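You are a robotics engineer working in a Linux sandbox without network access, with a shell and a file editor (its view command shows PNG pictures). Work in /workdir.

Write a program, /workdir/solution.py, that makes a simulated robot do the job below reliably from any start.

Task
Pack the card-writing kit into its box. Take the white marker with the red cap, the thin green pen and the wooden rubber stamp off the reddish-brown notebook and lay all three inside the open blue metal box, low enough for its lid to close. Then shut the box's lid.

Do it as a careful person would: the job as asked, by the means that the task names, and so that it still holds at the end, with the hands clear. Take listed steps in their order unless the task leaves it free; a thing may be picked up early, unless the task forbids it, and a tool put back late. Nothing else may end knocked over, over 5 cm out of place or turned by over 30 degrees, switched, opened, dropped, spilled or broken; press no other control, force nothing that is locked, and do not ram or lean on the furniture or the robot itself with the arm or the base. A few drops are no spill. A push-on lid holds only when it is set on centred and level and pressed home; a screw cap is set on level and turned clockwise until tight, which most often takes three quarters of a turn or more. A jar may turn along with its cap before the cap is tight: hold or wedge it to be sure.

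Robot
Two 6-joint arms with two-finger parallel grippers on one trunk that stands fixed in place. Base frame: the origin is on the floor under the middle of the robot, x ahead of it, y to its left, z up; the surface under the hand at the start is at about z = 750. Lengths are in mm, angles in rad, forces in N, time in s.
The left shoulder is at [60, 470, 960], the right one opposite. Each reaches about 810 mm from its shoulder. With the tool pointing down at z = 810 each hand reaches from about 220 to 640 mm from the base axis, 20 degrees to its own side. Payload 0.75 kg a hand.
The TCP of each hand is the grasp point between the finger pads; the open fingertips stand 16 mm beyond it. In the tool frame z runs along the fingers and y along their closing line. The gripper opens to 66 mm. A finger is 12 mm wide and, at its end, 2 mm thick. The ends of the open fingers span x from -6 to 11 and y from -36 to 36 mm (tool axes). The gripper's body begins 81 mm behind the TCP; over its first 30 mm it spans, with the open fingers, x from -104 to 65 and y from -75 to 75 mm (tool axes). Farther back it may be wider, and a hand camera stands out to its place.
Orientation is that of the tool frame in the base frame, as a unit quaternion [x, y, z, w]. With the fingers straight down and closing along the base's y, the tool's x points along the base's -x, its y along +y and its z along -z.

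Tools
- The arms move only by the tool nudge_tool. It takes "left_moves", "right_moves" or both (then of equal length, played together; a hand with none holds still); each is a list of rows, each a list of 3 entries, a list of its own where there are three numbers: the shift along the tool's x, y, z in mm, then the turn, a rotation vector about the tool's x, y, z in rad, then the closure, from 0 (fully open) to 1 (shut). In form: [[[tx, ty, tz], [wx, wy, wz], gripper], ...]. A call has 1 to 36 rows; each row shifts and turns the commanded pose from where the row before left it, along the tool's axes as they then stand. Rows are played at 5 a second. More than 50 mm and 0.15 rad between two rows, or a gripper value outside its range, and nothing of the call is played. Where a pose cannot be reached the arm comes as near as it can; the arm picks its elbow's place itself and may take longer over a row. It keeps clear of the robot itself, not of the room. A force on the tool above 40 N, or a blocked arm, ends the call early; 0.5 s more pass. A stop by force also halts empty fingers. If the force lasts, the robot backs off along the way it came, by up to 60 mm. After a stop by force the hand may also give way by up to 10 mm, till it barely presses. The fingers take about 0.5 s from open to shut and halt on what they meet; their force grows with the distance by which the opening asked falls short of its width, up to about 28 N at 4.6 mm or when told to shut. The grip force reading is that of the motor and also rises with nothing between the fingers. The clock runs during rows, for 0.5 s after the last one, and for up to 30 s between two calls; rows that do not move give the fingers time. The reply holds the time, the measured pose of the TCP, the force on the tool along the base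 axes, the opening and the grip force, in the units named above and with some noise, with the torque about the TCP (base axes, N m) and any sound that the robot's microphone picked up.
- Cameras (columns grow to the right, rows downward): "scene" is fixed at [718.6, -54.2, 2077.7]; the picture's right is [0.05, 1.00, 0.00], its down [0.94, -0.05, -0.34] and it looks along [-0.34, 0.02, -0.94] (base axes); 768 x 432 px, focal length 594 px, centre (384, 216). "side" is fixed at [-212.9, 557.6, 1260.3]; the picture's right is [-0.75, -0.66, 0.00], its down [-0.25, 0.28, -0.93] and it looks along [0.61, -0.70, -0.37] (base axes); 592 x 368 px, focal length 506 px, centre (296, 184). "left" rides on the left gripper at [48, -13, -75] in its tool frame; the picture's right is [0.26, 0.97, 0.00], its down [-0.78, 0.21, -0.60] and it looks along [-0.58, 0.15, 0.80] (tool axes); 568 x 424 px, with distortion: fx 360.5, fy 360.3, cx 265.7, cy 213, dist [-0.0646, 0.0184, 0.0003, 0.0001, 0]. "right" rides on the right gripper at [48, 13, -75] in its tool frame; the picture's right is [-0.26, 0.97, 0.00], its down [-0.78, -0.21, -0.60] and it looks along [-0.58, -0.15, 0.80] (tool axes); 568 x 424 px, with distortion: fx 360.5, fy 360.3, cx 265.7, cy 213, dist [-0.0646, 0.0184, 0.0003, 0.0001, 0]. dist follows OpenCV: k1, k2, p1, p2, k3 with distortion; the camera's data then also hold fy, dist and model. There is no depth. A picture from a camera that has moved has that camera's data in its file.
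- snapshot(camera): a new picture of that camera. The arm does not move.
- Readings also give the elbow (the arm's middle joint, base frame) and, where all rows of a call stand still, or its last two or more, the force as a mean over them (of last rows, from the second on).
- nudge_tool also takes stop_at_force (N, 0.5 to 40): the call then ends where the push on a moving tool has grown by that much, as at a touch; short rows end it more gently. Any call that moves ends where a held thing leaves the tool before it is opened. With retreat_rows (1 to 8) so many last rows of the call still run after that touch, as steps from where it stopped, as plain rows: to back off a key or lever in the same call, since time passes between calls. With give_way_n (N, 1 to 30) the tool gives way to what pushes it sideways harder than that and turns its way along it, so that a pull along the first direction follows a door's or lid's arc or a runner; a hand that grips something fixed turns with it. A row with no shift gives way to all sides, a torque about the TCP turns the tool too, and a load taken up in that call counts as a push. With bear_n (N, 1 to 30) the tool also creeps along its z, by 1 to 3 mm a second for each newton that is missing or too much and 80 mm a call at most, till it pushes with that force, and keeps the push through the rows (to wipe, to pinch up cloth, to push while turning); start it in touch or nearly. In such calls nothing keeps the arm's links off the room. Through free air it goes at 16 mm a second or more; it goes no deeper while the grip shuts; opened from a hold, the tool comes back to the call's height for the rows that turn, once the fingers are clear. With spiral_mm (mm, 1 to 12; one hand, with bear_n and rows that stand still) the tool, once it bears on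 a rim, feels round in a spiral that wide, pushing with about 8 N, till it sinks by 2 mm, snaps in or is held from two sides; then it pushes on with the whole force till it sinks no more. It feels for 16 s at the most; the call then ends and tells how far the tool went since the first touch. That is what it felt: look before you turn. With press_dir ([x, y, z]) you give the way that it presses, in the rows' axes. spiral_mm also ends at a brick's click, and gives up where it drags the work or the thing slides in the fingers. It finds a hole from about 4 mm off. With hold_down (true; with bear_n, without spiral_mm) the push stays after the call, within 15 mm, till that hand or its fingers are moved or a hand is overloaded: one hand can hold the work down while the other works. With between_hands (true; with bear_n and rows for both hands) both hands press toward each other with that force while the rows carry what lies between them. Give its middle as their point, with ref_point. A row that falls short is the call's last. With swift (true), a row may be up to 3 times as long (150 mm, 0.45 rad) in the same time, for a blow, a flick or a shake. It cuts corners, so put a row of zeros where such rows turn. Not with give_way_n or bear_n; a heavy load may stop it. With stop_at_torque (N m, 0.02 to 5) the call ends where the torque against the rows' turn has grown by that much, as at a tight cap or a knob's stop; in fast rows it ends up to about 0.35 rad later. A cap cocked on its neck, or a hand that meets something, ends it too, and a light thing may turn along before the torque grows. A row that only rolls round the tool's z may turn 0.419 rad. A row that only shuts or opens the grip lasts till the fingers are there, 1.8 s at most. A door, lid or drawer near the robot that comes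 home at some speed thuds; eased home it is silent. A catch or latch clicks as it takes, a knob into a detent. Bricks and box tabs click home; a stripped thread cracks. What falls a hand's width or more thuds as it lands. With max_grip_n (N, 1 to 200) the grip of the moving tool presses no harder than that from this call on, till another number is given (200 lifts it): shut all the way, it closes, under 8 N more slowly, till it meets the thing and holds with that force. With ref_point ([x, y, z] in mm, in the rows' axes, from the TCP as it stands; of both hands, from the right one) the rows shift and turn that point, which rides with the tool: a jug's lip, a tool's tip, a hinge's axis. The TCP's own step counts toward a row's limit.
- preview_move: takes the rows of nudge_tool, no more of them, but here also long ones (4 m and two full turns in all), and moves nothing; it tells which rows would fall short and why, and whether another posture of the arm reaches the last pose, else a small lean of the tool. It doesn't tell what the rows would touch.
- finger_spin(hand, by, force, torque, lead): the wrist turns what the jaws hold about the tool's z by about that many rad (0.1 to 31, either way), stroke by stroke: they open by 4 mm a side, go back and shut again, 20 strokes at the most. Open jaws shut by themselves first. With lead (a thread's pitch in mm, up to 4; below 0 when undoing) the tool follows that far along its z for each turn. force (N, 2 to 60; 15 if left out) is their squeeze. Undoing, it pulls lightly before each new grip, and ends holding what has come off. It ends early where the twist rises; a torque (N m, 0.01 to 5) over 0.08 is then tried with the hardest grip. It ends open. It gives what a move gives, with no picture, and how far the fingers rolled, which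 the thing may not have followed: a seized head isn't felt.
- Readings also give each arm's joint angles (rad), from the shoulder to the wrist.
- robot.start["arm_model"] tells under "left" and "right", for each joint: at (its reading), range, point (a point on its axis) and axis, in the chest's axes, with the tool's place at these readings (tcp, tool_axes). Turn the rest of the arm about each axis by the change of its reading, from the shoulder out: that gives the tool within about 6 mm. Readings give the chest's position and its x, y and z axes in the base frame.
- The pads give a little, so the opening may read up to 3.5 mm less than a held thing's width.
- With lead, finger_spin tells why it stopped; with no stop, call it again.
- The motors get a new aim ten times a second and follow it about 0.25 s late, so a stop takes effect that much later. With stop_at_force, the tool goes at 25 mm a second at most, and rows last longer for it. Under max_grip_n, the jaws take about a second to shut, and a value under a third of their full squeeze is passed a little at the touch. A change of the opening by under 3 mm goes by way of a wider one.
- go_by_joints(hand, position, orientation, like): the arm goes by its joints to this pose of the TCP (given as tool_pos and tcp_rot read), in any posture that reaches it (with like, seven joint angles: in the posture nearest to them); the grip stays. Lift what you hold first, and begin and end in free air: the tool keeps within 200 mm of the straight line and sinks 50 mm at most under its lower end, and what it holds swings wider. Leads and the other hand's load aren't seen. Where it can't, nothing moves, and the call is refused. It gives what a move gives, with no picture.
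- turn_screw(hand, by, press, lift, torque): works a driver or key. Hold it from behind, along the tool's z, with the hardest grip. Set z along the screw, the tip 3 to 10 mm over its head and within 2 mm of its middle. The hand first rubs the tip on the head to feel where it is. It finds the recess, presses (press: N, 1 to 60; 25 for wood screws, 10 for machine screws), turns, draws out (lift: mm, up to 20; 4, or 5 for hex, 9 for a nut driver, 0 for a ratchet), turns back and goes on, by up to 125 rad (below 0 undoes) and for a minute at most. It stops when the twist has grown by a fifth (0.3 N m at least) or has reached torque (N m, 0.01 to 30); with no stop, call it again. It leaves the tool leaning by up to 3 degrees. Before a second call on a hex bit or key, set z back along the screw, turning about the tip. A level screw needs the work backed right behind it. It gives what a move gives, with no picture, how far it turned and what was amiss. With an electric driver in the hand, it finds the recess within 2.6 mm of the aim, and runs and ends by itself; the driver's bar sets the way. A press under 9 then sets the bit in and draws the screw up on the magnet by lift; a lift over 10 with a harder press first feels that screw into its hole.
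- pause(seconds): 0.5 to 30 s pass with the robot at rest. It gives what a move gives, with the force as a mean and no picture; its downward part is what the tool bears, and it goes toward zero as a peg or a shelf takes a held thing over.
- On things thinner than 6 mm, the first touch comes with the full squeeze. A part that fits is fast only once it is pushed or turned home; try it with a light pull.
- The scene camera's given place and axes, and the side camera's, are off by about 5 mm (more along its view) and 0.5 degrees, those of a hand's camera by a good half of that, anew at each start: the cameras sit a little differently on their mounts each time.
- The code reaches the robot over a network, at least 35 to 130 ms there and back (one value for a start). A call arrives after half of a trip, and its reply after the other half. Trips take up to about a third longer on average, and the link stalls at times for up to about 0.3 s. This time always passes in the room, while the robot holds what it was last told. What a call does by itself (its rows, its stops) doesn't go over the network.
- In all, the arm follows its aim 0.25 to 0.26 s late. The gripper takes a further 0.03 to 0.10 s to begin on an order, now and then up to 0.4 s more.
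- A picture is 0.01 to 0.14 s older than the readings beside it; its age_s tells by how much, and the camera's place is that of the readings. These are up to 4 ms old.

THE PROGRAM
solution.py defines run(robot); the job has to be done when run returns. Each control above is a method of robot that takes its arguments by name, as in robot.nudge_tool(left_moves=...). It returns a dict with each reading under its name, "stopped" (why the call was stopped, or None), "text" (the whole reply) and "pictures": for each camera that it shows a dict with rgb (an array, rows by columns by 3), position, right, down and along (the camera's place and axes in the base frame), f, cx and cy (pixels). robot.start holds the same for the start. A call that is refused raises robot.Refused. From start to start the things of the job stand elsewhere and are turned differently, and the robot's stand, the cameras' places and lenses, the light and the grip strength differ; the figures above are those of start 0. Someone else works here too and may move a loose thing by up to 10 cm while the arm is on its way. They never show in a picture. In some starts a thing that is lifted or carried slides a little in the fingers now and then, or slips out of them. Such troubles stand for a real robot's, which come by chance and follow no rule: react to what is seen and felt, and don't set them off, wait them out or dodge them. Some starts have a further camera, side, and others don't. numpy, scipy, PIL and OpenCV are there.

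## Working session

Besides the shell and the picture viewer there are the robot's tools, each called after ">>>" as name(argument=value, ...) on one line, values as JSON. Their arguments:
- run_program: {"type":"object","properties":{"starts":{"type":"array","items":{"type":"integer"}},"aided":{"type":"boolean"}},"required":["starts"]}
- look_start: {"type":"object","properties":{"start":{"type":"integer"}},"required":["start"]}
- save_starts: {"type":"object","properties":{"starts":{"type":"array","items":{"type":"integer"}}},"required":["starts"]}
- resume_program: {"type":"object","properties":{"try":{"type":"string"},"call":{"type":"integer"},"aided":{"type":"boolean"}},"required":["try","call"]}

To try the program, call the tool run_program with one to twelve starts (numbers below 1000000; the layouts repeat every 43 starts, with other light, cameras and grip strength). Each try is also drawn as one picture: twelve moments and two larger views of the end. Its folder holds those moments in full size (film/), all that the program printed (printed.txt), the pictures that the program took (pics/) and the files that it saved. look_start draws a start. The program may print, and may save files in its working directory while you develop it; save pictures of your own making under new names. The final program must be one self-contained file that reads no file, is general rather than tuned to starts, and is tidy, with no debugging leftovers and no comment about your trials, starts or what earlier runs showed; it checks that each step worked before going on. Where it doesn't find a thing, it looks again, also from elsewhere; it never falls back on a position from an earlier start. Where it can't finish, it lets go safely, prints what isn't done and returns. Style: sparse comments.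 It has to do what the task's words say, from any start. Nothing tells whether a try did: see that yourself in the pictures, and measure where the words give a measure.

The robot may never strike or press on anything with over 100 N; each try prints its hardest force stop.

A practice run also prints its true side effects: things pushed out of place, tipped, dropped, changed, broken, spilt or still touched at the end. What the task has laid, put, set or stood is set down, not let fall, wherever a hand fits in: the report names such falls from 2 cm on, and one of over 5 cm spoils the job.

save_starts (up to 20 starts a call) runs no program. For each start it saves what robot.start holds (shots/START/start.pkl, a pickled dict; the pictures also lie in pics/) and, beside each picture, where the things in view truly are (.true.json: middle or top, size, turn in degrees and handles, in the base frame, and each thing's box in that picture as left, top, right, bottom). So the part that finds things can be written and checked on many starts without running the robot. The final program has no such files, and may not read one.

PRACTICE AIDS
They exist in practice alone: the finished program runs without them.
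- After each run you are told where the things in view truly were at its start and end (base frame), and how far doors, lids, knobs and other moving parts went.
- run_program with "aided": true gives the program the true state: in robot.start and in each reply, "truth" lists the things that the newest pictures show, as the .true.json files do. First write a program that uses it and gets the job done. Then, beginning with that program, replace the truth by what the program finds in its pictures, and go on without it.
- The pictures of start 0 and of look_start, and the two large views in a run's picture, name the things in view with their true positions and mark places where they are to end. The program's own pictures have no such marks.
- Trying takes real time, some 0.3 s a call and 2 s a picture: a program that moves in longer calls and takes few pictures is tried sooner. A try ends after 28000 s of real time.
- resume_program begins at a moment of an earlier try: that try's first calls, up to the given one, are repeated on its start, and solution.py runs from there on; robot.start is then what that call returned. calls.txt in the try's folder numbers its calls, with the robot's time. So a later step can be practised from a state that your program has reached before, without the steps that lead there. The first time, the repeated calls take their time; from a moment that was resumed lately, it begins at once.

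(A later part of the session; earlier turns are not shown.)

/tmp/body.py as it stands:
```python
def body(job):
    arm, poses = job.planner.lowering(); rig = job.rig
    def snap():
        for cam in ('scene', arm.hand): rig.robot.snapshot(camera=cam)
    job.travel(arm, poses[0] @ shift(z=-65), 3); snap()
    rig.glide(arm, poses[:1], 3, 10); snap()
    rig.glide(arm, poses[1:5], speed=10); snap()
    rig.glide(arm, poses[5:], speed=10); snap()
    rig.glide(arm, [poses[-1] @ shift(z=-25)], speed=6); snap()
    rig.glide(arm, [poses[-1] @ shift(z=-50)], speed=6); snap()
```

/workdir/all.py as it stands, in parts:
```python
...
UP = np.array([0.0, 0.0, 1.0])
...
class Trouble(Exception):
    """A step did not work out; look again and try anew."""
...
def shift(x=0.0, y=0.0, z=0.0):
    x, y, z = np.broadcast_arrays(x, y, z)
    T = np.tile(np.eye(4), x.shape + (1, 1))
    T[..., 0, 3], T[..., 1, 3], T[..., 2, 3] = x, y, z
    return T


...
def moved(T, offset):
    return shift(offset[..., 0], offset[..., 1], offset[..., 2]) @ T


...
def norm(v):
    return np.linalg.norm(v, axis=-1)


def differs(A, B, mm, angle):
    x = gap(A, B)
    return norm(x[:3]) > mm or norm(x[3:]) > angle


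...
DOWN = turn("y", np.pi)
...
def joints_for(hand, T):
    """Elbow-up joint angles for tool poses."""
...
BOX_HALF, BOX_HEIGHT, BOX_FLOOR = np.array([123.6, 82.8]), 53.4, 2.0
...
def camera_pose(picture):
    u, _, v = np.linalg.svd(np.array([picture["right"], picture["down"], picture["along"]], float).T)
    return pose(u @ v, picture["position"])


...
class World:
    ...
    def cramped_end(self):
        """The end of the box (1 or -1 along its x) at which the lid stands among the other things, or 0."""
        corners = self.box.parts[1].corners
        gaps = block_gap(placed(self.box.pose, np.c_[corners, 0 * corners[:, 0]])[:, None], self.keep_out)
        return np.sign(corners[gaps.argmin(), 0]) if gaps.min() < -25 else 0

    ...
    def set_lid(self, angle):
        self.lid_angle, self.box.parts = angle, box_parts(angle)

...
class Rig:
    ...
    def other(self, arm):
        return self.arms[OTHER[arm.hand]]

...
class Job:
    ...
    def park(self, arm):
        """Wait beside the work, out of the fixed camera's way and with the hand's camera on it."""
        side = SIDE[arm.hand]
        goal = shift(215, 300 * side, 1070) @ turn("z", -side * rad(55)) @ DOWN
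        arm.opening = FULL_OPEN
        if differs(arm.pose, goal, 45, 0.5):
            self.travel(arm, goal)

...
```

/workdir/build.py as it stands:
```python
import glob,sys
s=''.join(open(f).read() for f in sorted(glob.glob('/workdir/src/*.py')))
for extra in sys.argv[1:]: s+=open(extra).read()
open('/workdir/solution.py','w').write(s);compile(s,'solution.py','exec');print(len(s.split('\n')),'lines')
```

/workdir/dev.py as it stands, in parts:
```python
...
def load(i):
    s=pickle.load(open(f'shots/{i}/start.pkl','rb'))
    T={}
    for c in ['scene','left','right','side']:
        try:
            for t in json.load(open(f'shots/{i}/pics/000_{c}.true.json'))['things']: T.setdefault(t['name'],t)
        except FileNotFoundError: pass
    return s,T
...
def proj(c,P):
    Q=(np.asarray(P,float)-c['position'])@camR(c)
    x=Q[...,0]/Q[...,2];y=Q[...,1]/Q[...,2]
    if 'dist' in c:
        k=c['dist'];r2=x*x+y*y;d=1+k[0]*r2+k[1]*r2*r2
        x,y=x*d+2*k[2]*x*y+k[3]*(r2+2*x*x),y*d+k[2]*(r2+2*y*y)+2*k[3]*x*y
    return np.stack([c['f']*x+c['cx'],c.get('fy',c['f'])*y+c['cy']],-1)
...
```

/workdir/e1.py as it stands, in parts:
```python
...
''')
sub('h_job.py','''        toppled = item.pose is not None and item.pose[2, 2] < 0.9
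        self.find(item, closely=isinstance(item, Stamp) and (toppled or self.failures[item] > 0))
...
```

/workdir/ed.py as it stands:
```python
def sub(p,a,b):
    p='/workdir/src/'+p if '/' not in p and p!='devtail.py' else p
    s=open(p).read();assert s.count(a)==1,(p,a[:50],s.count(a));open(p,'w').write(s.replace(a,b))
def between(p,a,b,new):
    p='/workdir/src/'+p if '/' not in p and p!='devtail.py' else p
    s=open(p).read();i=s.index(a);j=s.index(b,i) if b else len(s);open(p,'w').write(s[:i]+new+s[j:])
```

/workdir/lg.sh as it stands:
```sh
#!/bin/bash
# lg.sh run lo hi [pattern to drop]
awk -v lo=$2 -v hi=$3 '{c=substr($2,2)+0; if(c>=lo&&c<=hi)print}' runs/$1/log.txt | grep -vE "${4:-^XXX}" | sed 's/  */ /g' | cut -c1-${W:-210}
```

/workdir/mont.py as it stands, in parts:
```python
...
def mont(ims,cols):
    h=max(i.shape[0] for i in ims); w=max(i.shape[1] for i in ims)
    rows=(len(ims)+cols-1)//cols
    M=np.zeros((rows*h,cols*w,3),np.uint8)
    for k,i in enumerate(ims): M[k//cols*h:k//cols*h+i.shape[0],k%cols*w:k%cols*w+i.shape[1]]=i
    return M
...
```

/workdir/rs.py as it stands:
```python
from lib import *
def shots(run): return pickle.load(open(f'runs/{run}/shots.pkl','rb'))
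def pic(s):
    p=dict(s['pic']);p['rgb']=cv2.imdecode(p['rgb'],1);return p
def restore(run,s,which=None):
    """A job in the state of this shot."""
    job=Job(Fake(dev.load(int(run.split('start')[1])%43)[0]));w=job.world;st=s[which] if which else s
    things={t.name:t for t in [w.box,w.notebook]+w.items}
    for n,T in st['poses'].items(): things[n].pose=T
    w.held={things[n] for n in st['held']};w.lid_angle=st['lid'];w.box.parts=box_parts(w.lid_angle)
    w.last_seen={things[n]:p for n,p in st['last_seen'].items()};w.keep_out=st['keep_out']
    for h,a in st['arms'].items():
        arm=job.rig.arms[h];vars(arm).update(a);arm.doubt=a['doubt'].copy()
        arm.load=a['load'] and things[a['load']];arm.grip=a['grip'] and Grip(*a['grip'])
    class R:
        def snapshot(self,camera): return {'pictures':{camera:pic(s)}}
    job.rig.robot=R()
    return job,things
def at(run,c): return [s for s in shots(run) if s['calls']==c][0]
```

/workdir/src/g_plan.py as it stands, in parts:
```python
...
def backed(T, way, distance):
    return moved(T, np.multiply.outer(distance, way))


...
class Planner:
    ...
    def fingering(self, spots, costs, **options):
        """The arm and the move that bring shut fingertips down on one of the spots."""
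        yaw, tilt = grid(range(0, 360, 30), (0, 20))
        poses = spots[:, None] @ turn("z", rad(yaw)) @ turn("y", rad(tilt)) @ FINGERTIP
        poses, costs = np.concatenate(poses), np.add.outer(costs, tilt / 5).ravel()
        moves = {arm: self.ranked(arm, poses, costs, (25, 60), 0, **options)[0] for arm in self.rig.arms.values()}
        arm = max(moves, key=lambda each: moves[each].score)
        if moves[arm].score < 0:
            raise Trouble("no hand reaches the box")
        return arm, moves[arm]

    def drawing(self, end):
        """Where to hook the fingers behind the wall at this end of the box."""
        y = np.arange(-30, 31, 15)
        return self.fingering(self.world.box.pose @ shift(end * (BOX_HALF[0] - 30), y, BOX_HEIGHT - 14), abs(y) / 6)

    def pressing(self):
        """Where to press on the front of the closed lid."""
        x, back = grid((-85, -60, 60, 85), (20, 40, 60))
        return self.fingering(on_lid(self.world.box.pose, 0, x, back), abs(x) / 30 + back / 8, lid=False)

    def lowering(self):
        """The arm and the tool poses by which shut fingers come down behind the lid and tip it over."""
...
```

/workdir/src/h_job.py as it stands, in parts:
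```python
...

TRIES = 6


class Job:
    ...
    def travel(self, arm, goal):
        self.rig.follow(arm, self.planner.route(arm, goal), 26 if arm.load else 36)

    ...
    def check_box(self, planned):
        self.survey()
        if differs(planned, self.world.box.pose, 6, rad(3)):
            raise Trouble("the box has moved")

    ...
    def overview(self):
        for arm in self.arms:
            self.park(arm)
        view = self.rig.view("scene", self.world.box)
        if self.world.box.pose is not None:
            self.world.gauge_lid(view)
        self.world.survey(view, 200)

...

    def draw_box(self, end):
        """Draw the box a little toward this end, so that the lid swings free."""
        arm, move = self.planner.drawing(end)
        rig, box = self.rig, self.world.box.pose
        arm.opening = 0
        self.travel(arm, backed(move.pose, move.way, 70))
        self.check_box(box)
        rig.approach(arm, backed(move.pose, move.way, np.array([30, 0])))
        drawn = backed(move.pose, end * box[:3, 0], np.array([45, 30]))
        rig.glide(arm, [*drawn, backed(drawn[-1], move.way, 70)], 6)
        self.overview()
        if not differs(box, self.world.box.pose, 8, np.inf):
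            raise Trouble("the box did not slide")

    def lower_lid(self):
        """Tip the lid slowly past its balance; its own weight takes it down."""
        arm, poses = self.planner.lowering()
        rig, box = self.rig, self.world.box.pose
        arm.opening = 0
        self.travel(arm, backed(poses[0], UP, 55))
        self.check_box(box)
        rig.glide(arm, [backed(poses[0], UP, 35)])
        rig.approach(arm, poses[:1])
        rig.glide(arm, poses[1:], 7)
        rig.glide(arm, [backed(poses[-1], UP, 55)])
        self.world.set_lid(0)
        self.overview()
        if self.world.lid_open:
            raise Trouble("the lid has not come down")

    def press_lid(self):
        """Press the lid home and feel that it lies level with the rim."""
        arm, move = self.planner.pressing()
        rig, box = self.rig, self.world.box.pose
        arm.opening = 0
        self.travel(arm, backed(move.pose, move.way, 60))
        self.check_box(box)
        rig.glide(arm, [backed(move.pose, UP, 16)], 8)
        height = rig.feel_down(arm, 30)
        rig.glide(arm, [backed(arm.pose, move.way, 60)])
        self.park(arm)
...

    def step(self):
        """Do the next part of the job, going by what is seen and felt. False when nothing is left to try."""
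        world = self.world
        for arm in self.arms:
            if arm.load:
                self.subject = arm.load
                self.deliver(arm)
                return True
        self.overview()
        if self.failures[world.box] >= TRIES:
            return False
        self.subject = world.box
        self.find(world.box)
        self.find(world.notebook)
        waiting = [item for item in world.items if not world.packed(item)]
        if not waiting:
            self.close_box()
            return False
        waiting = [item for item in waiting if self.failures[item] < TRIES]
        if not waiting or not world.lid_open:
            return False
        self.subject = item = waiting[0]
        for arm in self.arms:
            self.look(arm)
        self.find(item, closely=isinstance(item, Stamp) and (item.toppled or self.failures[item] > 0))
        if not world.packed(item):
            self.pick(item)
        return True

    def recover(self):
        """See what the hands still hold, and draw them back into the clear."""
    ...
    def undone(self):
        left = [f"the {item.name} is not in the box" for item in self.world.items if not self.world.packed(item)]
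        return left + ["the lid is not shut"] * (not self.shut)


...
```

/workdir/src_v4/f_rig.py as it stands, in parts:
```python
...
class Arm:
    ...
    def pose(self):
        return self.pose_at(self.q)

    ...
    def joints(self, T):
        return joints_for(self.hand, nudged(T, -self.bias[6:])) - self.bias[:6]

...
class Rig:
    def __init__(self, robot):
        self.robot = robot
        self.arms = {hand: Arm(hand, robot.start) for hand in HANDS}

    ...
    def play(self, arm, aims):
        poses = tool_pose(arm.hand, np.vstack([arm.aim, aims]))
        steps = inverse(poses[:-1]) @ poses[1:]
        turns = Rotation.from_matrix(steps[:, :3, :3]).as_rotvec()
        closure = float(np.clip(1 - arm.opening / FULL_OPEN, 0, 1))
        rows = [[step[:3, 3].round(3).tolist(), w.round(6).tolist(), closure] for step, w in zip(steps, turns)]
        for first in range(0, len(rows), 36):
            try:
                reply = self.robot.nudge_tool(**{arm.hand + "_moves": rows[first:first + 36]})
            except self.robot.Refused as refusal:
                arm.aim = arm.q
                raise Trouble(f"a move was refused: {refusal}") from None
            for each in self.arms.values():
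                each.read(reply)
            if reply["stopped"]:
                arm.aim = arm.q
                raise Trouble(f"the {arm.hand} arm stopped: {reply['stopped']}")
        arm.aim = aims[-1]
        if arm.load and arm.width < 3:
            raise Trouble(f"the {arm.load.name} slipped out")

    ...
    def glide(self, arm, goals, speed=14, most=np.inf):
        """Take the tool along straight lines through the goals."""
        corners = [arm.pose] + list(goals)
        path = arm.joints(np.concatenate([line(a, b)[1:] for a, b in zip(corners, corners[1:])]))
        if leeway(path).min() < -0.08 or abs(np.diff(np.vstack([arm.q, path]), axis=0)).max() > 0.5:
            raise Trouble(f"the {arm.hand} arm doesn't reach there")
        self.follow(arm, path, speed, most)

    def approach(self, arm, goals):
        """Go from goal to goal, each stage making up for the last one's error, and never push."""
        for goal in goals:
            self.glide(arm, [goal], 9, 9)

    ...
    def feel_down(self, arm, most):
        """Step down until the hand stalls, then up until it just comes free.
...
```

```bash
cd /workdir && cat > x3.py <<'E'
from rs import *
ims=[];P=np.array([556,60,860.])
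def crop(c,rgb,tag,r=38,k=6):
    u,v=dev.proj(c,P).astype(int)
    if not(20<u<rgb.shape[1]-20 and 20<v<rgb.shape[0]-20):return
    r=int(90*c['f']/norm(P-c['position']));k=420/(2*r)
    M=np.array([[k,0,210-k*u],[0,k,210-k*v]]);im=cv2.warpAffine(rgb[...,::-1].copy(),M,(420,420),flags=cv2.INTER_CUBIC)
    for z,col in((800,(255,0,0)),(850,(0,0,255)),(900,(0,255,0))):
        q=M@np.r_[dev.proj(c,[556,60,z])-.5,1];cv2.circle(im,tuple(q.astype(int)),3,col,-1)
    cv2.putText(im,tag+' %s'%c['position'].round(),(5,20),0,.55,(255,0,255),2);ims.append(im)
for i in (6,49):
    s,T=dev.load(i)
    for n,c in s['pictures'].items():
        c=dict(c,position=np.array(c['position']));crop(c,c['rgb'],'%d %s'%(i,n))
for run,cs in (('014_start92',(3,)),('016_start178',(3,203,211,220))):
    for s in shots(run):
        if s['calls'] in cs:
            c=pic(s);c['position']=np.array(c['position']);crop(c,c['rgb'],run[-3:]+' c%d'%s['calls'])
cv2.imwrite('v/a.png',mont(ims,4));print(len(ims))
E
python3 x3.py
```

```text
13
```

View /workdir/v/a.png

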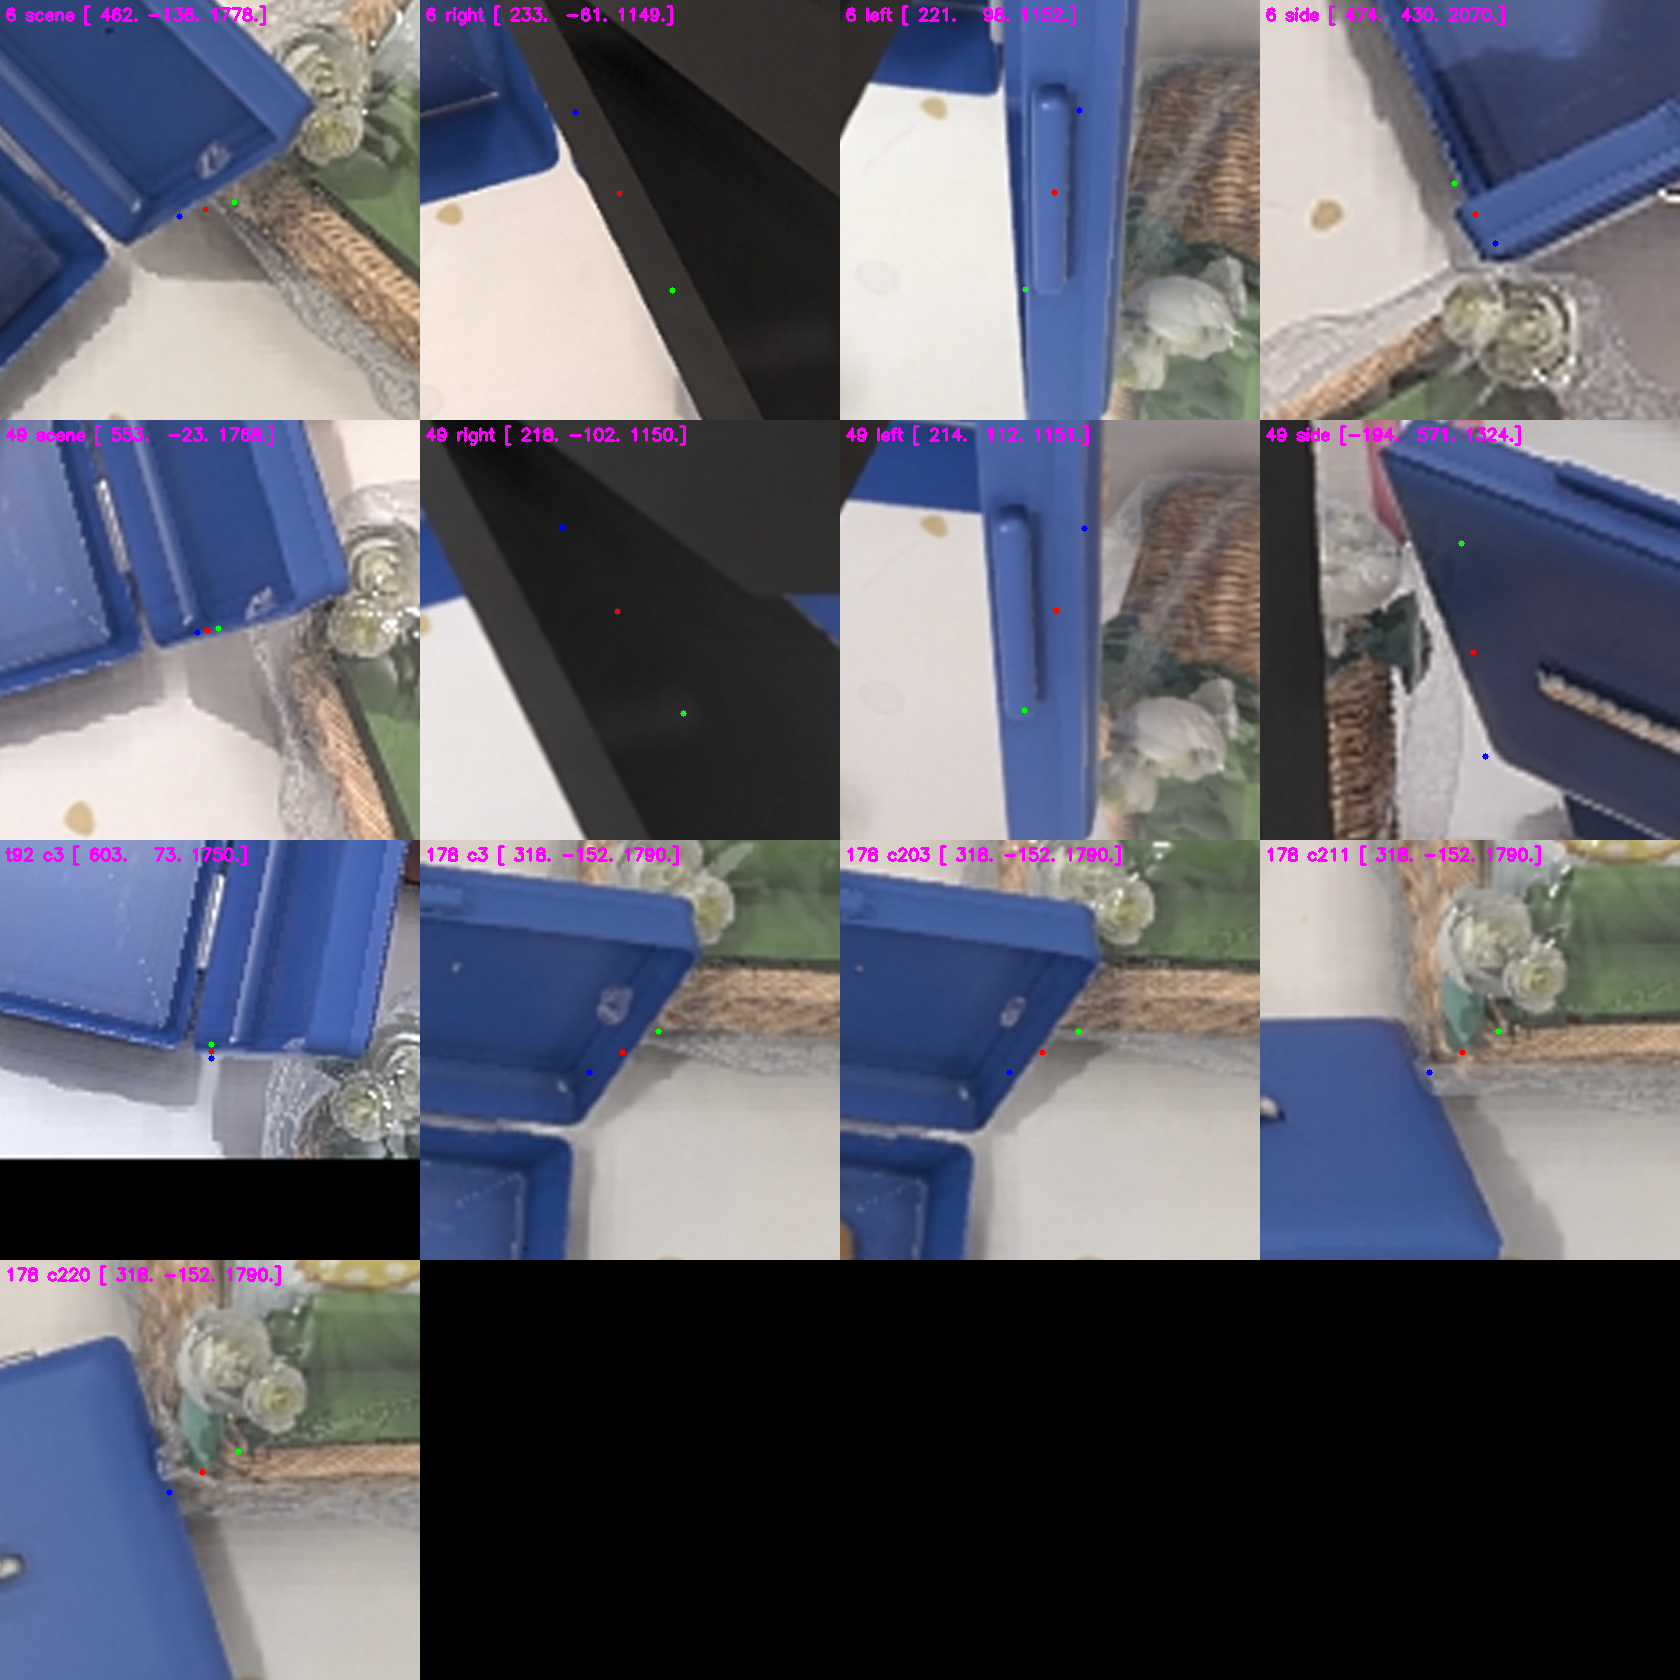

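```bash
cd /workdir && cat mkresume.py; grep " survey " runs/016_start178/log.txt | tail -13 | cut -c1-110; echo; for d in runs/01[3-6]*; do echo -n "$(grep -c 'click' $d/log.txt)"; done; echo; grep -h "heard" runs/01[3-6]*/log.txt | sed 's/.*TEXT//' | cut -c1-150 | sed 's/row [0-9]*/row/' | sort | uniq -c; python3 - <<'E'
from lib import *
import re,glob
R=[]
for f in glob.glob('runs/01[3-6]*/log.txt'):
    if '135' in f: continue
    for l in open(f):
        m=re.search(r'follow (\w) \((\S+) (\S+) (\S+)\) tilt(\d+).*F \[(.*)\]',l)
        if m and int(m[5])<4:
            h='left' if m[1]=='l' else 'right';p=np.array([float(m[k]) for k in (2,3,4)]);q=joints_for(h,shift(*p)@DOWN)
            R.append((q[2],norm(np.array(eval(m[6])))))
R=np.array(R)
for lo in np.arange(.3,2,.15):
    k=(R[:,0]>=lo)&(R[:,0]<lo+.15)
    if k.any():print('%.2f'%lo,k.sum(),np.percentile(R[k,1],[50,90,100]))
E
```

```text
# mkresume.py run call body.py : dev build that restores the state after that (snapshot) call and runs body(job)
import sys,base64,pickle,subprocess
run,c,body=sys.argv[1],int(sys.argv[2]),sys.argv[3]
s=[x for x in pickle.load(open(f'runs/{run}/shots.pkl','rb')) if x['calls']==c][0]
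blob=base64.b64encode(pickle.dumps(s['post'])).decode()
open('/tmp/res_tail.py','w').write(f'''
import base64
_ST = pickle.loads(base64.b64decode("{blob}"))
def _restore(robot):
    job = Job.__new__(Job); job.rig = Rig.__new__(Rig); job.rig.robot = robot; job.rig.arms = {{}}; job.world = w = World(); _S['job'] = job; _S['calls'] = {c}
    things = {{t.name: t for t in [w.box, w.notebook] + w.items}}
    for n, T in _ST['poses'].items(): things[n].pose = T
    w.held = {{things[n] for n in _ST['held']}}; w.lid_angle = _ST['lid']; w.box.parts = box_parts(w.lid_angle)
    w.last_seen = {{things[n]: p for n, p in _ST['last_seen'].items()}}; w.keep_out = _ST['keep_out']
    for h, a in _ST['arms'].items():
        arm = job.rig.arms[h] = Arm.__new__(Arm); vars(arm).update(a)
        arm.load = a['load'] and things[a['load']]; arm.grip = a['grip'] and Grip(*a['grip'])
    job.planner = Planner(job.rig, w); job.arms = list(job.rig.arms.values())
    job.failures = dict.fromkeys(w.items + [w.box], 0); job.subject, job.shut = w.box, False
    return job
'''+open(body).read()+'''
_run = lambda robot: body(_restore(robot))
''')
subprocess.run(['python3','build.py','devtail.py','/tmp/res_tail.py'])
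453.7 c212 survey lid 45 b (437 -45 750) tilt0 yaw-167 0.87/1.00 | n (346 131 750) tilt0 yaw0 0.95/0.90 | m (4
462.9 c214 survey lid 45 b (437 -45 750) tilt0 yaw-167 0.88/0.94 | n (347 131 750) tilt0 yaw1 0.97/0.53 | m (4
480.6 c220 survey lid 25 b (443 -19 750) tilt0 yaw-154 0.81/1.00 | n (342 139 750) tilt0 yaw4 0.97/0.89 | m (4
485.4 c222 survey lid 25 b (444 -20 750) tilt0 yaw-153 0.81/0.68 | n (342 139 750) tilt0 yaw4 0.97/0.89 | m (4
505.8 c236 survey lid 25 b (444 -18 750) tilt0 yaw-153 0.81/1.00 | n (342 139 750) tilt0 yaw4 0.97/0.89 | m (4
510.7 c238 survey lid 25 b (445 -19 750) tilt0 yaw-153 0.82/0.76 | n (342 139 750) tilt0 yaw4 0.97/0.89 | m (4
531.4 c252 survey lid 25 b (445 -19 750) tilt0 yaw-153 0.81/1.00 | n (342 139 750) tilt0 yaw4 0.97/0.89 | m (4
536.3 c254 survey lid 25 b (445 -19 750) tilt0 yaw-153 0.81/0.73 | n (342 139 750) tilt0 yaw4 0.97/0.89 | m (4
556.2 c268 survey lid 25 b (445 -18 750) tilt0 yaw-153 0.79/1.00 | n (342 139 750) tilt0 yaw4 0.97/0.89 | m (4
562.8 c270 survey lid 25 b (445 -19 750) tilt0 yaw-153 0.82/0.76 | n (342 139 750) tilt0 yaw4 0.97/0.89 | m (4
583.2 c283 survey lid 25 b (445 -18 750) tilt0 yaw-154 0.80/1.00 | n (342 139 750) tilt0 yaw4 0.97/0.89 | m (4
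590.6 c285 survey lid 25 b (446 -19 750) tilt0 yaw-153 0.83/0.75 | n (342 139 750) tilt0 yaw4 0.97/0.89 | m (4
610.0 c296 survey lid 25 b (445 -18 750) tilt0 yaw-153 0.81/1.00 | n (342 139 750) tilt0 yaw4 0.97/0.89 | m (4

111111111111001111111111110111111111111111
     39  None ['heard: click']
0.30 4 [30.  32.1 32.7]
0.45 12 [30.3 36.  36.2]
0.60 22 [23.4 32.4 34.2]
0.75 52 [ 9.4 29.2 34.8]
0.90 76 [ 8.  25.9 32.3]
1.05 74 [ 8.4 22.4 25.8]
1.20 124 [ 8.1 20.8 23.9]
1.35 116 [ 8.7 18.1 22.6]
1.50 136 [ 8.5 17.2 21.4]
1.65 98 [ 8.1 15.  19. ]
1.80 83 [ 7.2 12.8 19.3]
1.95 425 [13.1 14.6 15.8]
```

```bash
cd /workdir && python3 - <<'E'
from ed import *
sub('f_rig.py','''        self.robot = robot
''','''        self.robot, self.clicked = robot, False
''')
sub('f_rig.py','''            if reply["stopped"]:
''','''            self.clicked |= any("heard" in row and "click" in row for row in reply["text"].splitlines())
            if reply["stopped"]:
''')
sub('g_plan.py','''        arm = max(moves, key=lambda each: moves[each].score)
        if moves[arm].score < 0:
            raise Trouble("no hand reaches the box")''','''        arm = max(moves, key=lambda each: moves[each].score + 5 * each.joints(moves[each].pose)[2])
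        if moves[arm].score < 0:
            raise Trouble("no hand reaches the box")''')
between('g_plan.py','    def drawing(','    def pressing(','''    def drawing(self, end):
        """Where to hook the fingers into the front corner at this end of the box."""
        spot = self.world.box.pose @ shift(*(BOX_HALF - 30) * (end, -1), BOX_HEIGHT - 14)
        return self.fingering(spot[None], [0])

''')
between('h_job.py','    def draw_box(','    def step(self','''    def draw_box(self, end):
        """Draw the box a little toward its front corner at this end, away from the other things."""
        arm, move = self.planner.drawing(end)
        rig, box = self.rig, self.world.box.pose
        arm.opening = 0
        self.travel(arm, backed(move.pose, move.way, 70))
        self.check_box(box)
        rig.approach(arm, backed(move.pose, move.way, np.array([30, 0])))
        rig.glide(arm, [moved(move.pose, box[:3, :2] @ (DX * end, -DY))], 6)
        rig.glide(arm, backed(moved(move.pose, box[:3, :2] @ (20 * end, -20)), move.way, np.array([0, 70])), 9)
        self.overview()
        if not differs(box, self.world.box.pose, 8, np.inf):
            raise Trouble("the box did not slide")

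    def lower_lid(self):
        """Tip the lid slowly past its balance; its own weight takes it down into its catch."""
        arm, poses = self.planner.lowering()
        rig, box = self.rig, self.world.box.pose
        arm.opening, rig.clicked = 0, False
        self.travel(arm, backed(poses[0], UP, 55))
        self.check_box(box)
        rig.glide(arm, [backed(poses[0], UP, 35)])
        rig.approach(arm, poses[:1])
        rig.glide(arm, poses[1:], 7)
        rig.glide(arm, [backed(poses[-1], UP, 55)])
        self.world.set_lid(0)
        self.overview()
        if self.world.lid_open:
            raise Trouble("the lid has not come down")

    def press_lid(self):
        """Press the lid home, until it clicks or is felt to lie level with the rim."""
        arm, move = self.planner.pressing()
        rig, box = self.rig, self.world.box.pose
        arm.opening = 0
        self.travel(arm, backed(move.pose, move.way, 60))
        self.check_box(box)
        rig.glide(arm, [backed(move.pose, UP, 16)], 8)
        height = rig.feel_down(arm, 30)
        rig.glide(arm, [backed(arm.pose, move.way, 60)])
        if not rig.clicked and (height is None or height > move.pose[2, 3] + 10):
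            raise Trouble("the lid does not lie on the rim")

    def close_box(self):
        if self.world.lid_open:
            if end := self.world.cramped_end():
                self.draw_box(-end)
            self.lower_lid()
        if not self.rig.clicked:
            self.press_lid()
        self.shut = True

''')
sub('h_job.py','''        if self.failures[world.box] >= TRIES:
            return False''','''        if self.shut or self.failures[world.box] >= TRIES:
            return False''')
sub('h_job.py','''            self.close_box()
            return False''','''            self.close_box()
            return True''')
sub('h_job.py','TRIES = 6\n','TRIES = 6\nDX, DY = 42, 45\n')
E
sed -i 's/job.rig.robot = robot; job.rig.arms/job.rig.robot = robot; job.rig.clicked = False; job.rig.arms/' mkresume.py
cat > body.py <<'E'
def body(job):
    for _ in range(8):
        try:
            if not job.step(): break
        except Trouble as trouble:
            print(f"Trying again: {trouble}."); job.recover()
    print(job.undone())
E
python3 mkresume.py 016_start178 196 body.py; sed -n 194,199p runs/016_start178/calls.txt | cut -c1-120
```

```text
1687 lines
194 396.2 s snapshot
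195 402.6 s nudge_tool
196 402.8 s snapshot
197 409.7 s nudge_tool
198 409.8 s snapshot
199 413.0 s nudge_tool
```

>>> resume_program(try="016_start178", call=196)

```text
start 178: the program ran to its end; ended at 480 s after 27 calls; force stops 0; side effects: cash box was pushed out of place; pen was dropped, not set down; pen was let fall 18 cm into its place; picture: runs/017_start178/film.png
truly, at the start (base frame, mm): marker pen middle [420.0, 140.0, 773.0], turned -90.0 degrees; cash box middle [439.0, -54.0, 776.0], turned 4.0 degrees; rubber stamp middle [290.0, 140.0, 803.0], turned -90.0 degrees; pen middle [360.0, 140.0, 769.0], turned -90.0 degrees; cash box lid middle [430.0, 76.0, 884.0], turned to 105.0 degrees (shut 0.0, open 105.0); notebook middle [350.0, 140.0, 757.0], turned -90.0 degrees; prayer mat case middle [605.0, 289.0, 954.0], turned 21.0 degrees; lemon tart box middle [603.0, 196.0, 887.0], turned 5.0 degrees; white flower sprig middle [663.0, 183.0, 899.0], turned -82.0 degrees; white flower sprig middle [650.0, 238.0, 892.0], turned -81.0 degrees; leaf sprig middle [661.0, 234.0, 918.0], turned -81.0 degrees; leaf sprig middle [682.0, 174.0, 894.0], turned -81.0 degrees; large brocade gift tub middle [280.0, -320.0, 767.0], turned -90.0 degrees; white flower sprig middle [697.0, 179.0, 901.0], turned -81.0 degrees; shrink film middle [676.0, 238.0, 903.0]; packed hamper lid middle [668.0, 340.0, 976.0], turned to 109.5 degrees (shut 0.0, open 110.0)
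truly, at the end (base frame, mm): marker pen middle [430.0, -70.0, 774.0], turned -156.0 degrees; cash box middle [442.0, -23.0, 791.0], turned 26.0 degrees; rubber stamp middle [493.0, 14.0, 791.0], turned -155.0 degrees; pen middle [277.0, 226.0, 755.0], turned 176.0 degrees; cash box lid middle [438.0, -28.0, 840.0], turned to 0.2 degrees (shut 0.0, open 105.0); large brocade gift tub middle [280.0, -320.0, 767.0], turned -90.0 degrees; small brocade gift tub middle [400.0, -320.0, 768.0], turned -90.0 degrees; brown hamper middle [350.0, 520.0, 812.0], turned -90.0 degrees; prayer mat case middle [578.0, 240.0, 956.0], turned 27.0 degrees; notebook middle [350.0, 141.0, 757.0], turned -90.0 degrees; lining cloth middle [340.0, -520.0, 756.0]; packed hamper lid middle [636.0, 298.0, 978.0], turned to 105.3 degrees (shut 0.0, open 110.0); lemon tart box middle [585.0, 150.0, 889.0], turned 11.0 degrees; white flower sprig middle [626.0, 198.0, 893.0], turned -75.0 degrees; heat gun switch middle [572.0, -367.0, 804.0], slid to 0.0 (shut 0.0, open 21.0)
truly, parts that move: cash box lid turns from 0 (shut) to 105 (open) degrees: 105 at the start, -0 to 105 on the way, 0.2 at the end; packed hamper lid turns from 0 (shut) to 110 (open) degrees: 109.5 at the start, 105.2 to 109.5 on the way, 105.3 at the end; heat gun switch slides from 0 (shut) to 21 (open) mm: 0 at the start, 0 to 0 on the way, 0 at the end
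Trying again: the lid has not come down.
[]
sim 478 s, real 448 s, cpu 16 s, 223 calls
```

```bash
cd /workdir && cat > body2.py <<'E'
DX, DY = 45, 50
def body(job):
    job.draw_box(-1 * np.sign(job.world.box.pose[0, 0]))
E
python3 mkresume.py 016_start118 5 body2.py; W=120 ./lg.sh 016_start118 0 6
```

```text
1683 lines
 0.0 c0 mounts [-3. 0.3 -1.3] [ 1.4 -0.7 -1.4]
 4.1 c1 follow l (215 299 1068) tilt0 yaw-55 miss [ 0.3 -1.4 -2.2 0.2 0.2 -0.3] w 65.9 F [7.1, -8.8, 5.9]
 7.2 c2 follow r (215 -300 1068) tilt1 yaw55 miss [ 0.4 0.2 -2.1 0.2 0.6 -0.2] w 66.0 F [8.0, 10.5, 8.1]
 7.2 c3 survey lid 105 b (423 -29 750) tilt0 yaw163 0.99/1.00 | n (349 190 750) tilt0 yaw-180 0.96/0.77 | m (419 191 773
 7.2 c4 look left True (213 298 1068) tilt2 yaw-57 innov [-1.4 -0.5 0.6 1.1 -1.4 -1.7] dq [-0.9 -0.1 -0. 1.7 -0.1 0.8] c
 7.2 c5 look right True (220 -306 1065) tilt3 yaw57 innov [ 4.4 -6.6 -3.1 -2.9 -1.1 2.5] dq [ 1.1 0.3 0.2 -2.7 0.7 -1.3]
 7.2 c5 PLAN marker left pick 11 (421 222 780) tilt0 yaw90
 24.8 c6 follow l (422 222 864) tilt0 yaw91 miss [ 1.2 0.7 4.1 -0.4 0.1 0.5] w 45.8 F [-12.0, 9.5, 2.7]
```

>>> resume_program(try="016_start118", call=5)

```text
start 118: the program ran to its end; ended at 35 s after 8 calls; force stops 0; side effects: none; picture: runs/018_start118/film.png
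truly, at the start (base frame, mm): marker pen middle [420.0, 190.0, 773.0], turned -90.0 degrees; cash box middle [424.0, -29.0, 776.0], turned -18.0 degrees; rubber stamp middle [290.0, 190.0, 803.0], turned -90.0 degrees; pen middle [360.0, 190.0, 769.0], turned -90.0 degrees; cash box lid middle [463.0, 95.0, 884.0], turned to 105.0 degrees (shut 0.0, open 105.0); prayer mat case middle [605.0, 339.0, 954.0], turned 21.0 degrees; lemon tart box middle [603.0, 246.0, 887.0], turned 5.0 degrees; notebook middle [350.0, 190.0, 757.0], turned -90.0 degrees; white flower sprig middle [663.0, 233.0, 899.0], turned -82.0 degrees; white flower sprig middle [650.0, 288.0, 892.0], turned -81.0 degrees; leaf sprig middle [661.0, 284.0, 918.0], turned -81.0 degrees; leaf sprig middle [682.0, 224.0, 894.0], turned -81.0 degrees; large brocade gift tub middle [280.0, -270.0, 767.0], turned -90.0 degrees; white flower sprig middle [697.0, 229.0, 901.0], turned -81.0 degrees; shrink film middle [676.0, 288.0, 903.0]; packed hamper lid middle [668.0, 390.0, 976.0], turned to 109.5 degrees (shut 0.0, open 110.0)
truly, at the end (base frame, mm): marker pen middle [420.0, 190.0, 773.0], turned -90.0 degrees; cash box middle [396.0, -47.0, 776.0], turned -17.0 degrees; rubber stamp middle [290.0, 190.0, 803.0], turned -90.0 degrees; pen middle [360.0, 190.0, 769.0], turned -90.0 degrees; cash box lid middle [434.0, 78.0, 884.0], turned to 105.0 degrees (shut 0.0, open 105.0); large brocade gift tub middle [280.0, -270.0, 767.0], turned -90.0 degrees; small brocade gift tub middle [400.0, -270.0, 768.0], turned -90.0 degrees; notebook middle [350.0, 190.0, 757.0], turned -90.0 degrees; lining cloth middle [340.0, -470.0, 756.0]; prayer mat case middle [605.0, 339.0, 954.0], turned 21.0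 degrees; brown hamper middle [350.0, 570.0, 812.0], turned -90.0 degrees; lemon tart box middle [603.0, 246.0, 887.0], turned 5.0 degrees; brown hamper lid middle [350.0, 704.0, 971.0], turned to 110.0 degrees (shut 0.0, open 110.0); heat gun switch middle [572.0, -317.0, 804.0], slid to 0.0 (shut 0.0, open 21.0)
truly, parts that move: cash box lid turns from 0 (shut) to 105 (open) degrees: 105 at the start, 105 to 105 on the way, 105 at the end; packed hamper lid turns from 0 (shut) to 110 (open) degrees: 109.5 at the start, 109.5 to 109.5 on the way, 109.5 at the end; brown hamper lid turns from 0 (shut) to 110 (open) degrees: 110 at the start, 110 to 110 on the way, 110 at the end; heat gun switch slides from 0 (shut) to 21 (open) mm: 0 at the start, 0 to 0 on the way, 0 at the end
sim 34 s, real 25 s, cpu 4 s, 13 calls
```

```bash
cd /workdir && cat > body2.py <<'E'
def push(job, x, y, dx, dy):
    rig, box = job.rig, job.world.box.pose
    arm, move = job.planner.fingering((box @ shift(x, y, BOX_HEIGHT - 14))[None], [0])
    arm.opening = 0
    job.park(rig.other(arm))
    job.travel(arm, backed(move.pose, move.way, 70))
    rig.approach(arm, backed(move.pose, move.way, np.array([30, 0])))
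    rig.glide(arm, [moved(move.pose, box[:3, :2] @ (dx, dy))], 6)
    rig.glide(arm, backed(moved(move.pose, box[:3, :2] @ (dx, dy - 18 * np.sign(dy))), move.way, np.array([0, 70])), 9)
    job.overview()
def body(job):
    push(job, 95, -53, 0, -23 - 48)
E
python3 mkresume.py 016_start118 5 body2.py
```

```text
1692 lines
```

>>> resume_program(try="016_start118", call=5)

```text
start 118: the program ran to its end; ended at 34 s after 7 calls; force stops 0; side effects: none; picture: runs/019_start118/film.png
truly, at the start (base frame, mm): marker pen middle [420.0, 190.0, 773.0], turned -90.0 degrees; cash box middle [424.0, -29.0, 776.0], turned -18.0 degrees; rubber stamp middle [290.0, 190.0, 803.0], turned -90.0 degrees; pen middle [360.0, 190.0, 769.0], turned -90.0 degrees; cash box lid middle [463.0, 95.0, 884.0], turned to 105.0 degrees (shut 0.0, open 105.0); prayer mat case middle [605.0, 339.0, 954.0], turned 21.0 degrees; lemon tart box middle [603.0, 246.0, 887.0], turned 5.0 degrees; notebook middle [350.0, 190.0, 757.0], turned -90.0 degrees; white flower sprig middle [663.0, 233.0, 899.0], turned -82.0 degrees; white flower sprig middle [650.0, 288.0, 892.0], turned -81.0 degrees; leaf sprig middle [661.0, 284.0, 918.0], turned -81.0 degrees; leaf sprig middle [682.0, 224.0, 894.0], turned -81.0 degrees; large brocade gift tub middle [280.0, -270.0, 767.0], turned -90.0 degrees; white flower sprig middle [697.0, 229.0, 901.0], turned -81.0 degrees; shrink film middle [676.0, 288.0, 903.0]; packed hamper lid middle [668.0, 390.0, 976.0], turned to 109.5 degrees (shut 0.0, open 110.0)
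truly, at the end (base frame, mm): marker pen middle [420.0, 190.0, 773.0], turned -90.0 degrees; cash box middle [418.0, -59.0, 776.0], turned -26.0 degrees; rubber stamp middle [290.0, 190.0, 803.0], turned -90.0 degrees; pen middle [360.0, 190.0, 769.0], turned -90.0 degrees; cash box lid middle [475.0, 58.0, 884.0], turned to 105.0 degrees (shut 0.0, open 105.0); large brocade gift tub middle [280.0, -270.0, 767.0], turned -90.0 degrees; small brocade gift tub middle [400.0, -270.0, 768.0], turned -90.0 degrees; notebook middle [350.0, 190.0, 757.0], turned -90.0 degrees; lining cloth middle [340.0, -470.0, 756.0]; prayer mat case middle [605.0, 339.0, 954.0], turned 21.0 degrees; brown hamper middle [350.0, 570.0, 812.0], turned -90.0 degrees; lemon tart box middle [603.0, 246.0, 887.0], turned 5.0 degrees; brown hamper lid middle [350.0, 704.0, 971.0], turned to 110.0 degrees (shut 0.0, open 110.0); heat gun switch middle [572.0, -317.0, 804.0], slid to 0.0 (shut 0.0, open 21.0)
truly, parts that move: cash box lid turns from 0 (shut) to 105 (open) degrees: 105 at the start, 105 to 105 on the way, 105 at the end; packed hamper lid turns from 0 (shut) to 110 (open) degrees: 109.5 at the start, 109.5 to 109.5 on the way, 109.5 at the end; brown hamper lid turns from 0 (shut) to 110 (open) degrees: 110 at the start, 110 to 110 on the way, 110 at the end; heat gun switch slides from 0 (shut) to 21 (open) mm: 0 at the start, 0 to 0 on the way, 0 at the end
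sim 34 s, real 26 s, cpu 3 s, 12 calls
```

```bash
cd /workdir && sed -i 's/    push(job, 95, -53, 0, -23 - 48)/    push(job, 100, -53, 0, -23 - 55); push(job, -98, 35, 0, 41 + 55); push(job, 100, -53, 0, -23 - 25)/' body2.py && python3 mkresume.py 016_start118 5 body2.py
```

```text
1692 lines
```

>>> resume_program(try="016_start118", call=5)

```text
start 118: the program ran to its end; ended at 47 s after 10 calls; force stops 0; side effects: none; picture: runs/020_start118/film.png
truly, at the start (base frame, mm): marker pen middle [420.0, 190.0, 773.0], turned -90.0 degrees; cash box middle [424.0, -29.0, 776.0], turned -18.0 degrees; rubber stamp middle [290.0, 190.0, 803.0], turned -90.0 degrees; pen middle [360.0, 190.0, 769.0], turned -90.0 degrees; cash box lid middle [463.0, 95.0, 884.0], turned to 105.0 degrees (shut 0.0, open 105.0); prayer mat case middle [605.0, 339.0, 954.0], turned 21.0 degrees; lemon tart box middle [603.0, 246.0, 887.0], turned 5.0 degrees; notebook middle [350.0, 190.0, 757.0], turned -90.0 degrees; white flower sprig middle [663.0, 233.0, 899.0], turned -82.0 degrees; white flower sprig middle [650.0, 288.0, 892.0], turned -81.0 degrees; leaf sprig middle [661.0, 284.0, 918.0], turned -81.0 degrees; leaf sprig middle [682.0, 224.0, 894.0], turned -81.0 degrees; large brocade gift tub middle [280.0, -270.0, 767.0], turned -90.0 degrees; white flower sprig middle [697.0, 229.0, 901.0], turned -81.0 degrees; shrink film middle [676.0, 288.0, 903.0]; packed hamper lid middle [668.0, 390.0, 976.0], turned to 109.5 degrees (shut 0.0, open 110.0)
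truly, at the end (base frame, mm): marker pen middle [420.0, 190.0, 773.0], turned -90.0 degrees; cash box middle [419.0, -64.0, 776.0], turned -27.0 degrees; rubber stamp middle [290.0, 190.0, 803.0], turned -90.0 degrees; pen middle [360.0, 190.0, 769.0], turned -90.0 degrees; cash box lid middle [477.0, 52.0, 884.0], turned to 105.0 degrees (shut 0.0, open 105.0); notebook middle [350.0, 190.0, 757.0], turned -90.0 degrees; small brocade gift tub middle [400.0, -270.0, 768.0], turned -90.0 degrees; large brocade gift tub middle [280.0, -270.0, 767.0], turned -90.0 degrees; lemon tart box middle [603.0, 246.0, 887.0], turned 5.0 degrees; heat gun middle [643.0, -292.0, 782.0], turned 10.0 degrees; heat gun switch middle [572.0, -317.0, 804.0], slid to 0.0 (shut 0.0, open 21.0); prayer mat case middle [605.0, 339.0, 954.0], turned 21.0 degrees; brown hamper middle [350.0, 570.0, 812.0], turned -90.0 degrees; white flower sprig middle [663.0, 233.0, 899.0], turned -82.0 degrees; packed hamper middle [671.0, 239.0, 841.0], turned -81.0 degrees; florist foam block middle [681.0, 259.0, 839.0], turned -81.0 degrees
truly, parts that move: cash box lid turns from 0 (shut) to 105 (open) degrees: 105 at the start, 105 to 105 on the way, 105 at the end; packed hamper lid turns from 0 (shut) to 110 (open) degrees: 109.5 at the start, 109.5 to 109.5 on the way, 109.5 at the end; brown hamper lid turns from 0 (shut) to 110 (open) degrees: 110 at the start, 110 to 110 on the way, 110 at the end; heat gun switch slides from 0 (shut) to 21 (open) mm: 0 at the start, 0 to 0 on the way, 0 at the end
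re(robot))
                         ~~~~^^^^^^^^^^^^^^^^^
  File "solution.py", line 1689, in body
    push(job, 100, -53, 0, -23 - 55); push(job, -98, 35, 0, 41 + 55); push(job, 100, -53, 0, -23 - 25)
                                      ~~~~^^^^^^^^^^^^^^^^^^^^^^^^^^
  File "solution.py", line 1685, in push
    rig.glide(arm, [moved(move.pose, box[:3, :2] @ (dx, dy))], 6)
    ~~~~~~~~~^^^^^^^^^^^^^^^^^^^^^^^^^^^^^^^^^^^^^^^^^^^^^^^^^^^^
  File "solution.py", line 913, in glide
    raise Trouble(f"the {arm.hand} arm doesn't reach there")
<run_path>.Trouble: the right arm doesn't reach there

sim 47 s, real 35 s, cpu 3 s, 15 calls
```

```bash
cd /workdir && sed -i 's/    push(job, 100, -53, 0, -23 - 55); push.*/    s = -np.sign(job.world.box.pose[0, 0]); push(job, -100, -53, 0, -23 - 45); push(job, 98, 35, 0, 41 + 50); push(job, -100, -53, 0, -23 - 30)/' body2.py && python3 mkresume.py 016_start120 5 body2.py
```

```text
1692 lines
```

>>> resume_program(try="016_start120", call=5)

```text
start 120: the program ran to its end; ended at 88 s after 21 calls; force stops 0; side effects: none; picture: runs/021_start120/film.png
truly, at the start (base frame, mm): marker pen middle [420.0, 140.0, 773.0], turned -90.0 degrees; cash box middle [357.0, -83.0, 776.0], turned -176.0 degrees; rubber stamp middle [290.0, 140.0, 803.0], turned -90.0 degrees; pen middle [360.0, 140.0, 769.0], turned -90.0 degrees; cash box lid middle [365.0, -213.0, 884.0], turned to 105.0 degrees (shut 0.0, open 105.0); notebook middle [350.0, 140.0, 757.0], turned -90.0 degrees; large brocade gift tub middle [280.0, -320.0, 767.0], turned -90.0 degrees; prayer mat case middle [605.0, 289.0, 954.0], turned 21.0 degrees; lemon tart box middle [603.0, 196.0, 887.0], turned 5.0 degrees; small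 brocade gift tub middle [400.0, -320.0, 768.0], turned -90.0 degrees; white flower sprig middle [663.0, 183.0, 899.0], turned -82.0 degrees
truly, at the end (base frame, mm): marker pen middle [419.0, 145.0, 773.0], turned -89.0 degrees; cash box middle [359.0, -50.0, 776.0], turned -154.0 degrees; rubber stamp middle [289.0, 142.0, 803.0], turned -89.0 degrees; pen middle [359.0, 144.0, 769.0], turned -89.0 degrees; cash box lid middle [415.0, -167.0, 884.0], turned to 105.0 degrees (shut 0.0, open 105.0); large brocade gift tub middle [280.0, -320.0, 767.0], turned -90.0 degrees; small brocade gift tub middle [400.0, -320.0, 768.0], turned -90.0 degrees; notebook middle [349.0, 144.0, 757.0], turned -89.0 degrees; brown hamper middle [350.0, 520.0, 812.0], turned -90.0 degrees; lining cloth middle [340.0, -520.0, 756.0]; prayer mat case middle [605.0, 289.0, 954.0], turned 21.0 degrees; heat gun switch middle [572.0, -367.0, 804.0], slid to 0.0 (shut 0.0, open 21.0); lemon tart box middle [603.0, 196.0, 887.0], turned 5.0 degrees
truly, parts that move: cash box lid turns from 0 (shut) to 105 (open) degrees: 105 at the start, 105 to 105 on the way, 105 at the end; heat gun switch slides from 0 (shut) to 21 (open) mm: 0 at the start, 0 to 0 on the way, 0 at the end
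sim 88 s, real 89 s, cpu 13 s, 26 calls
```

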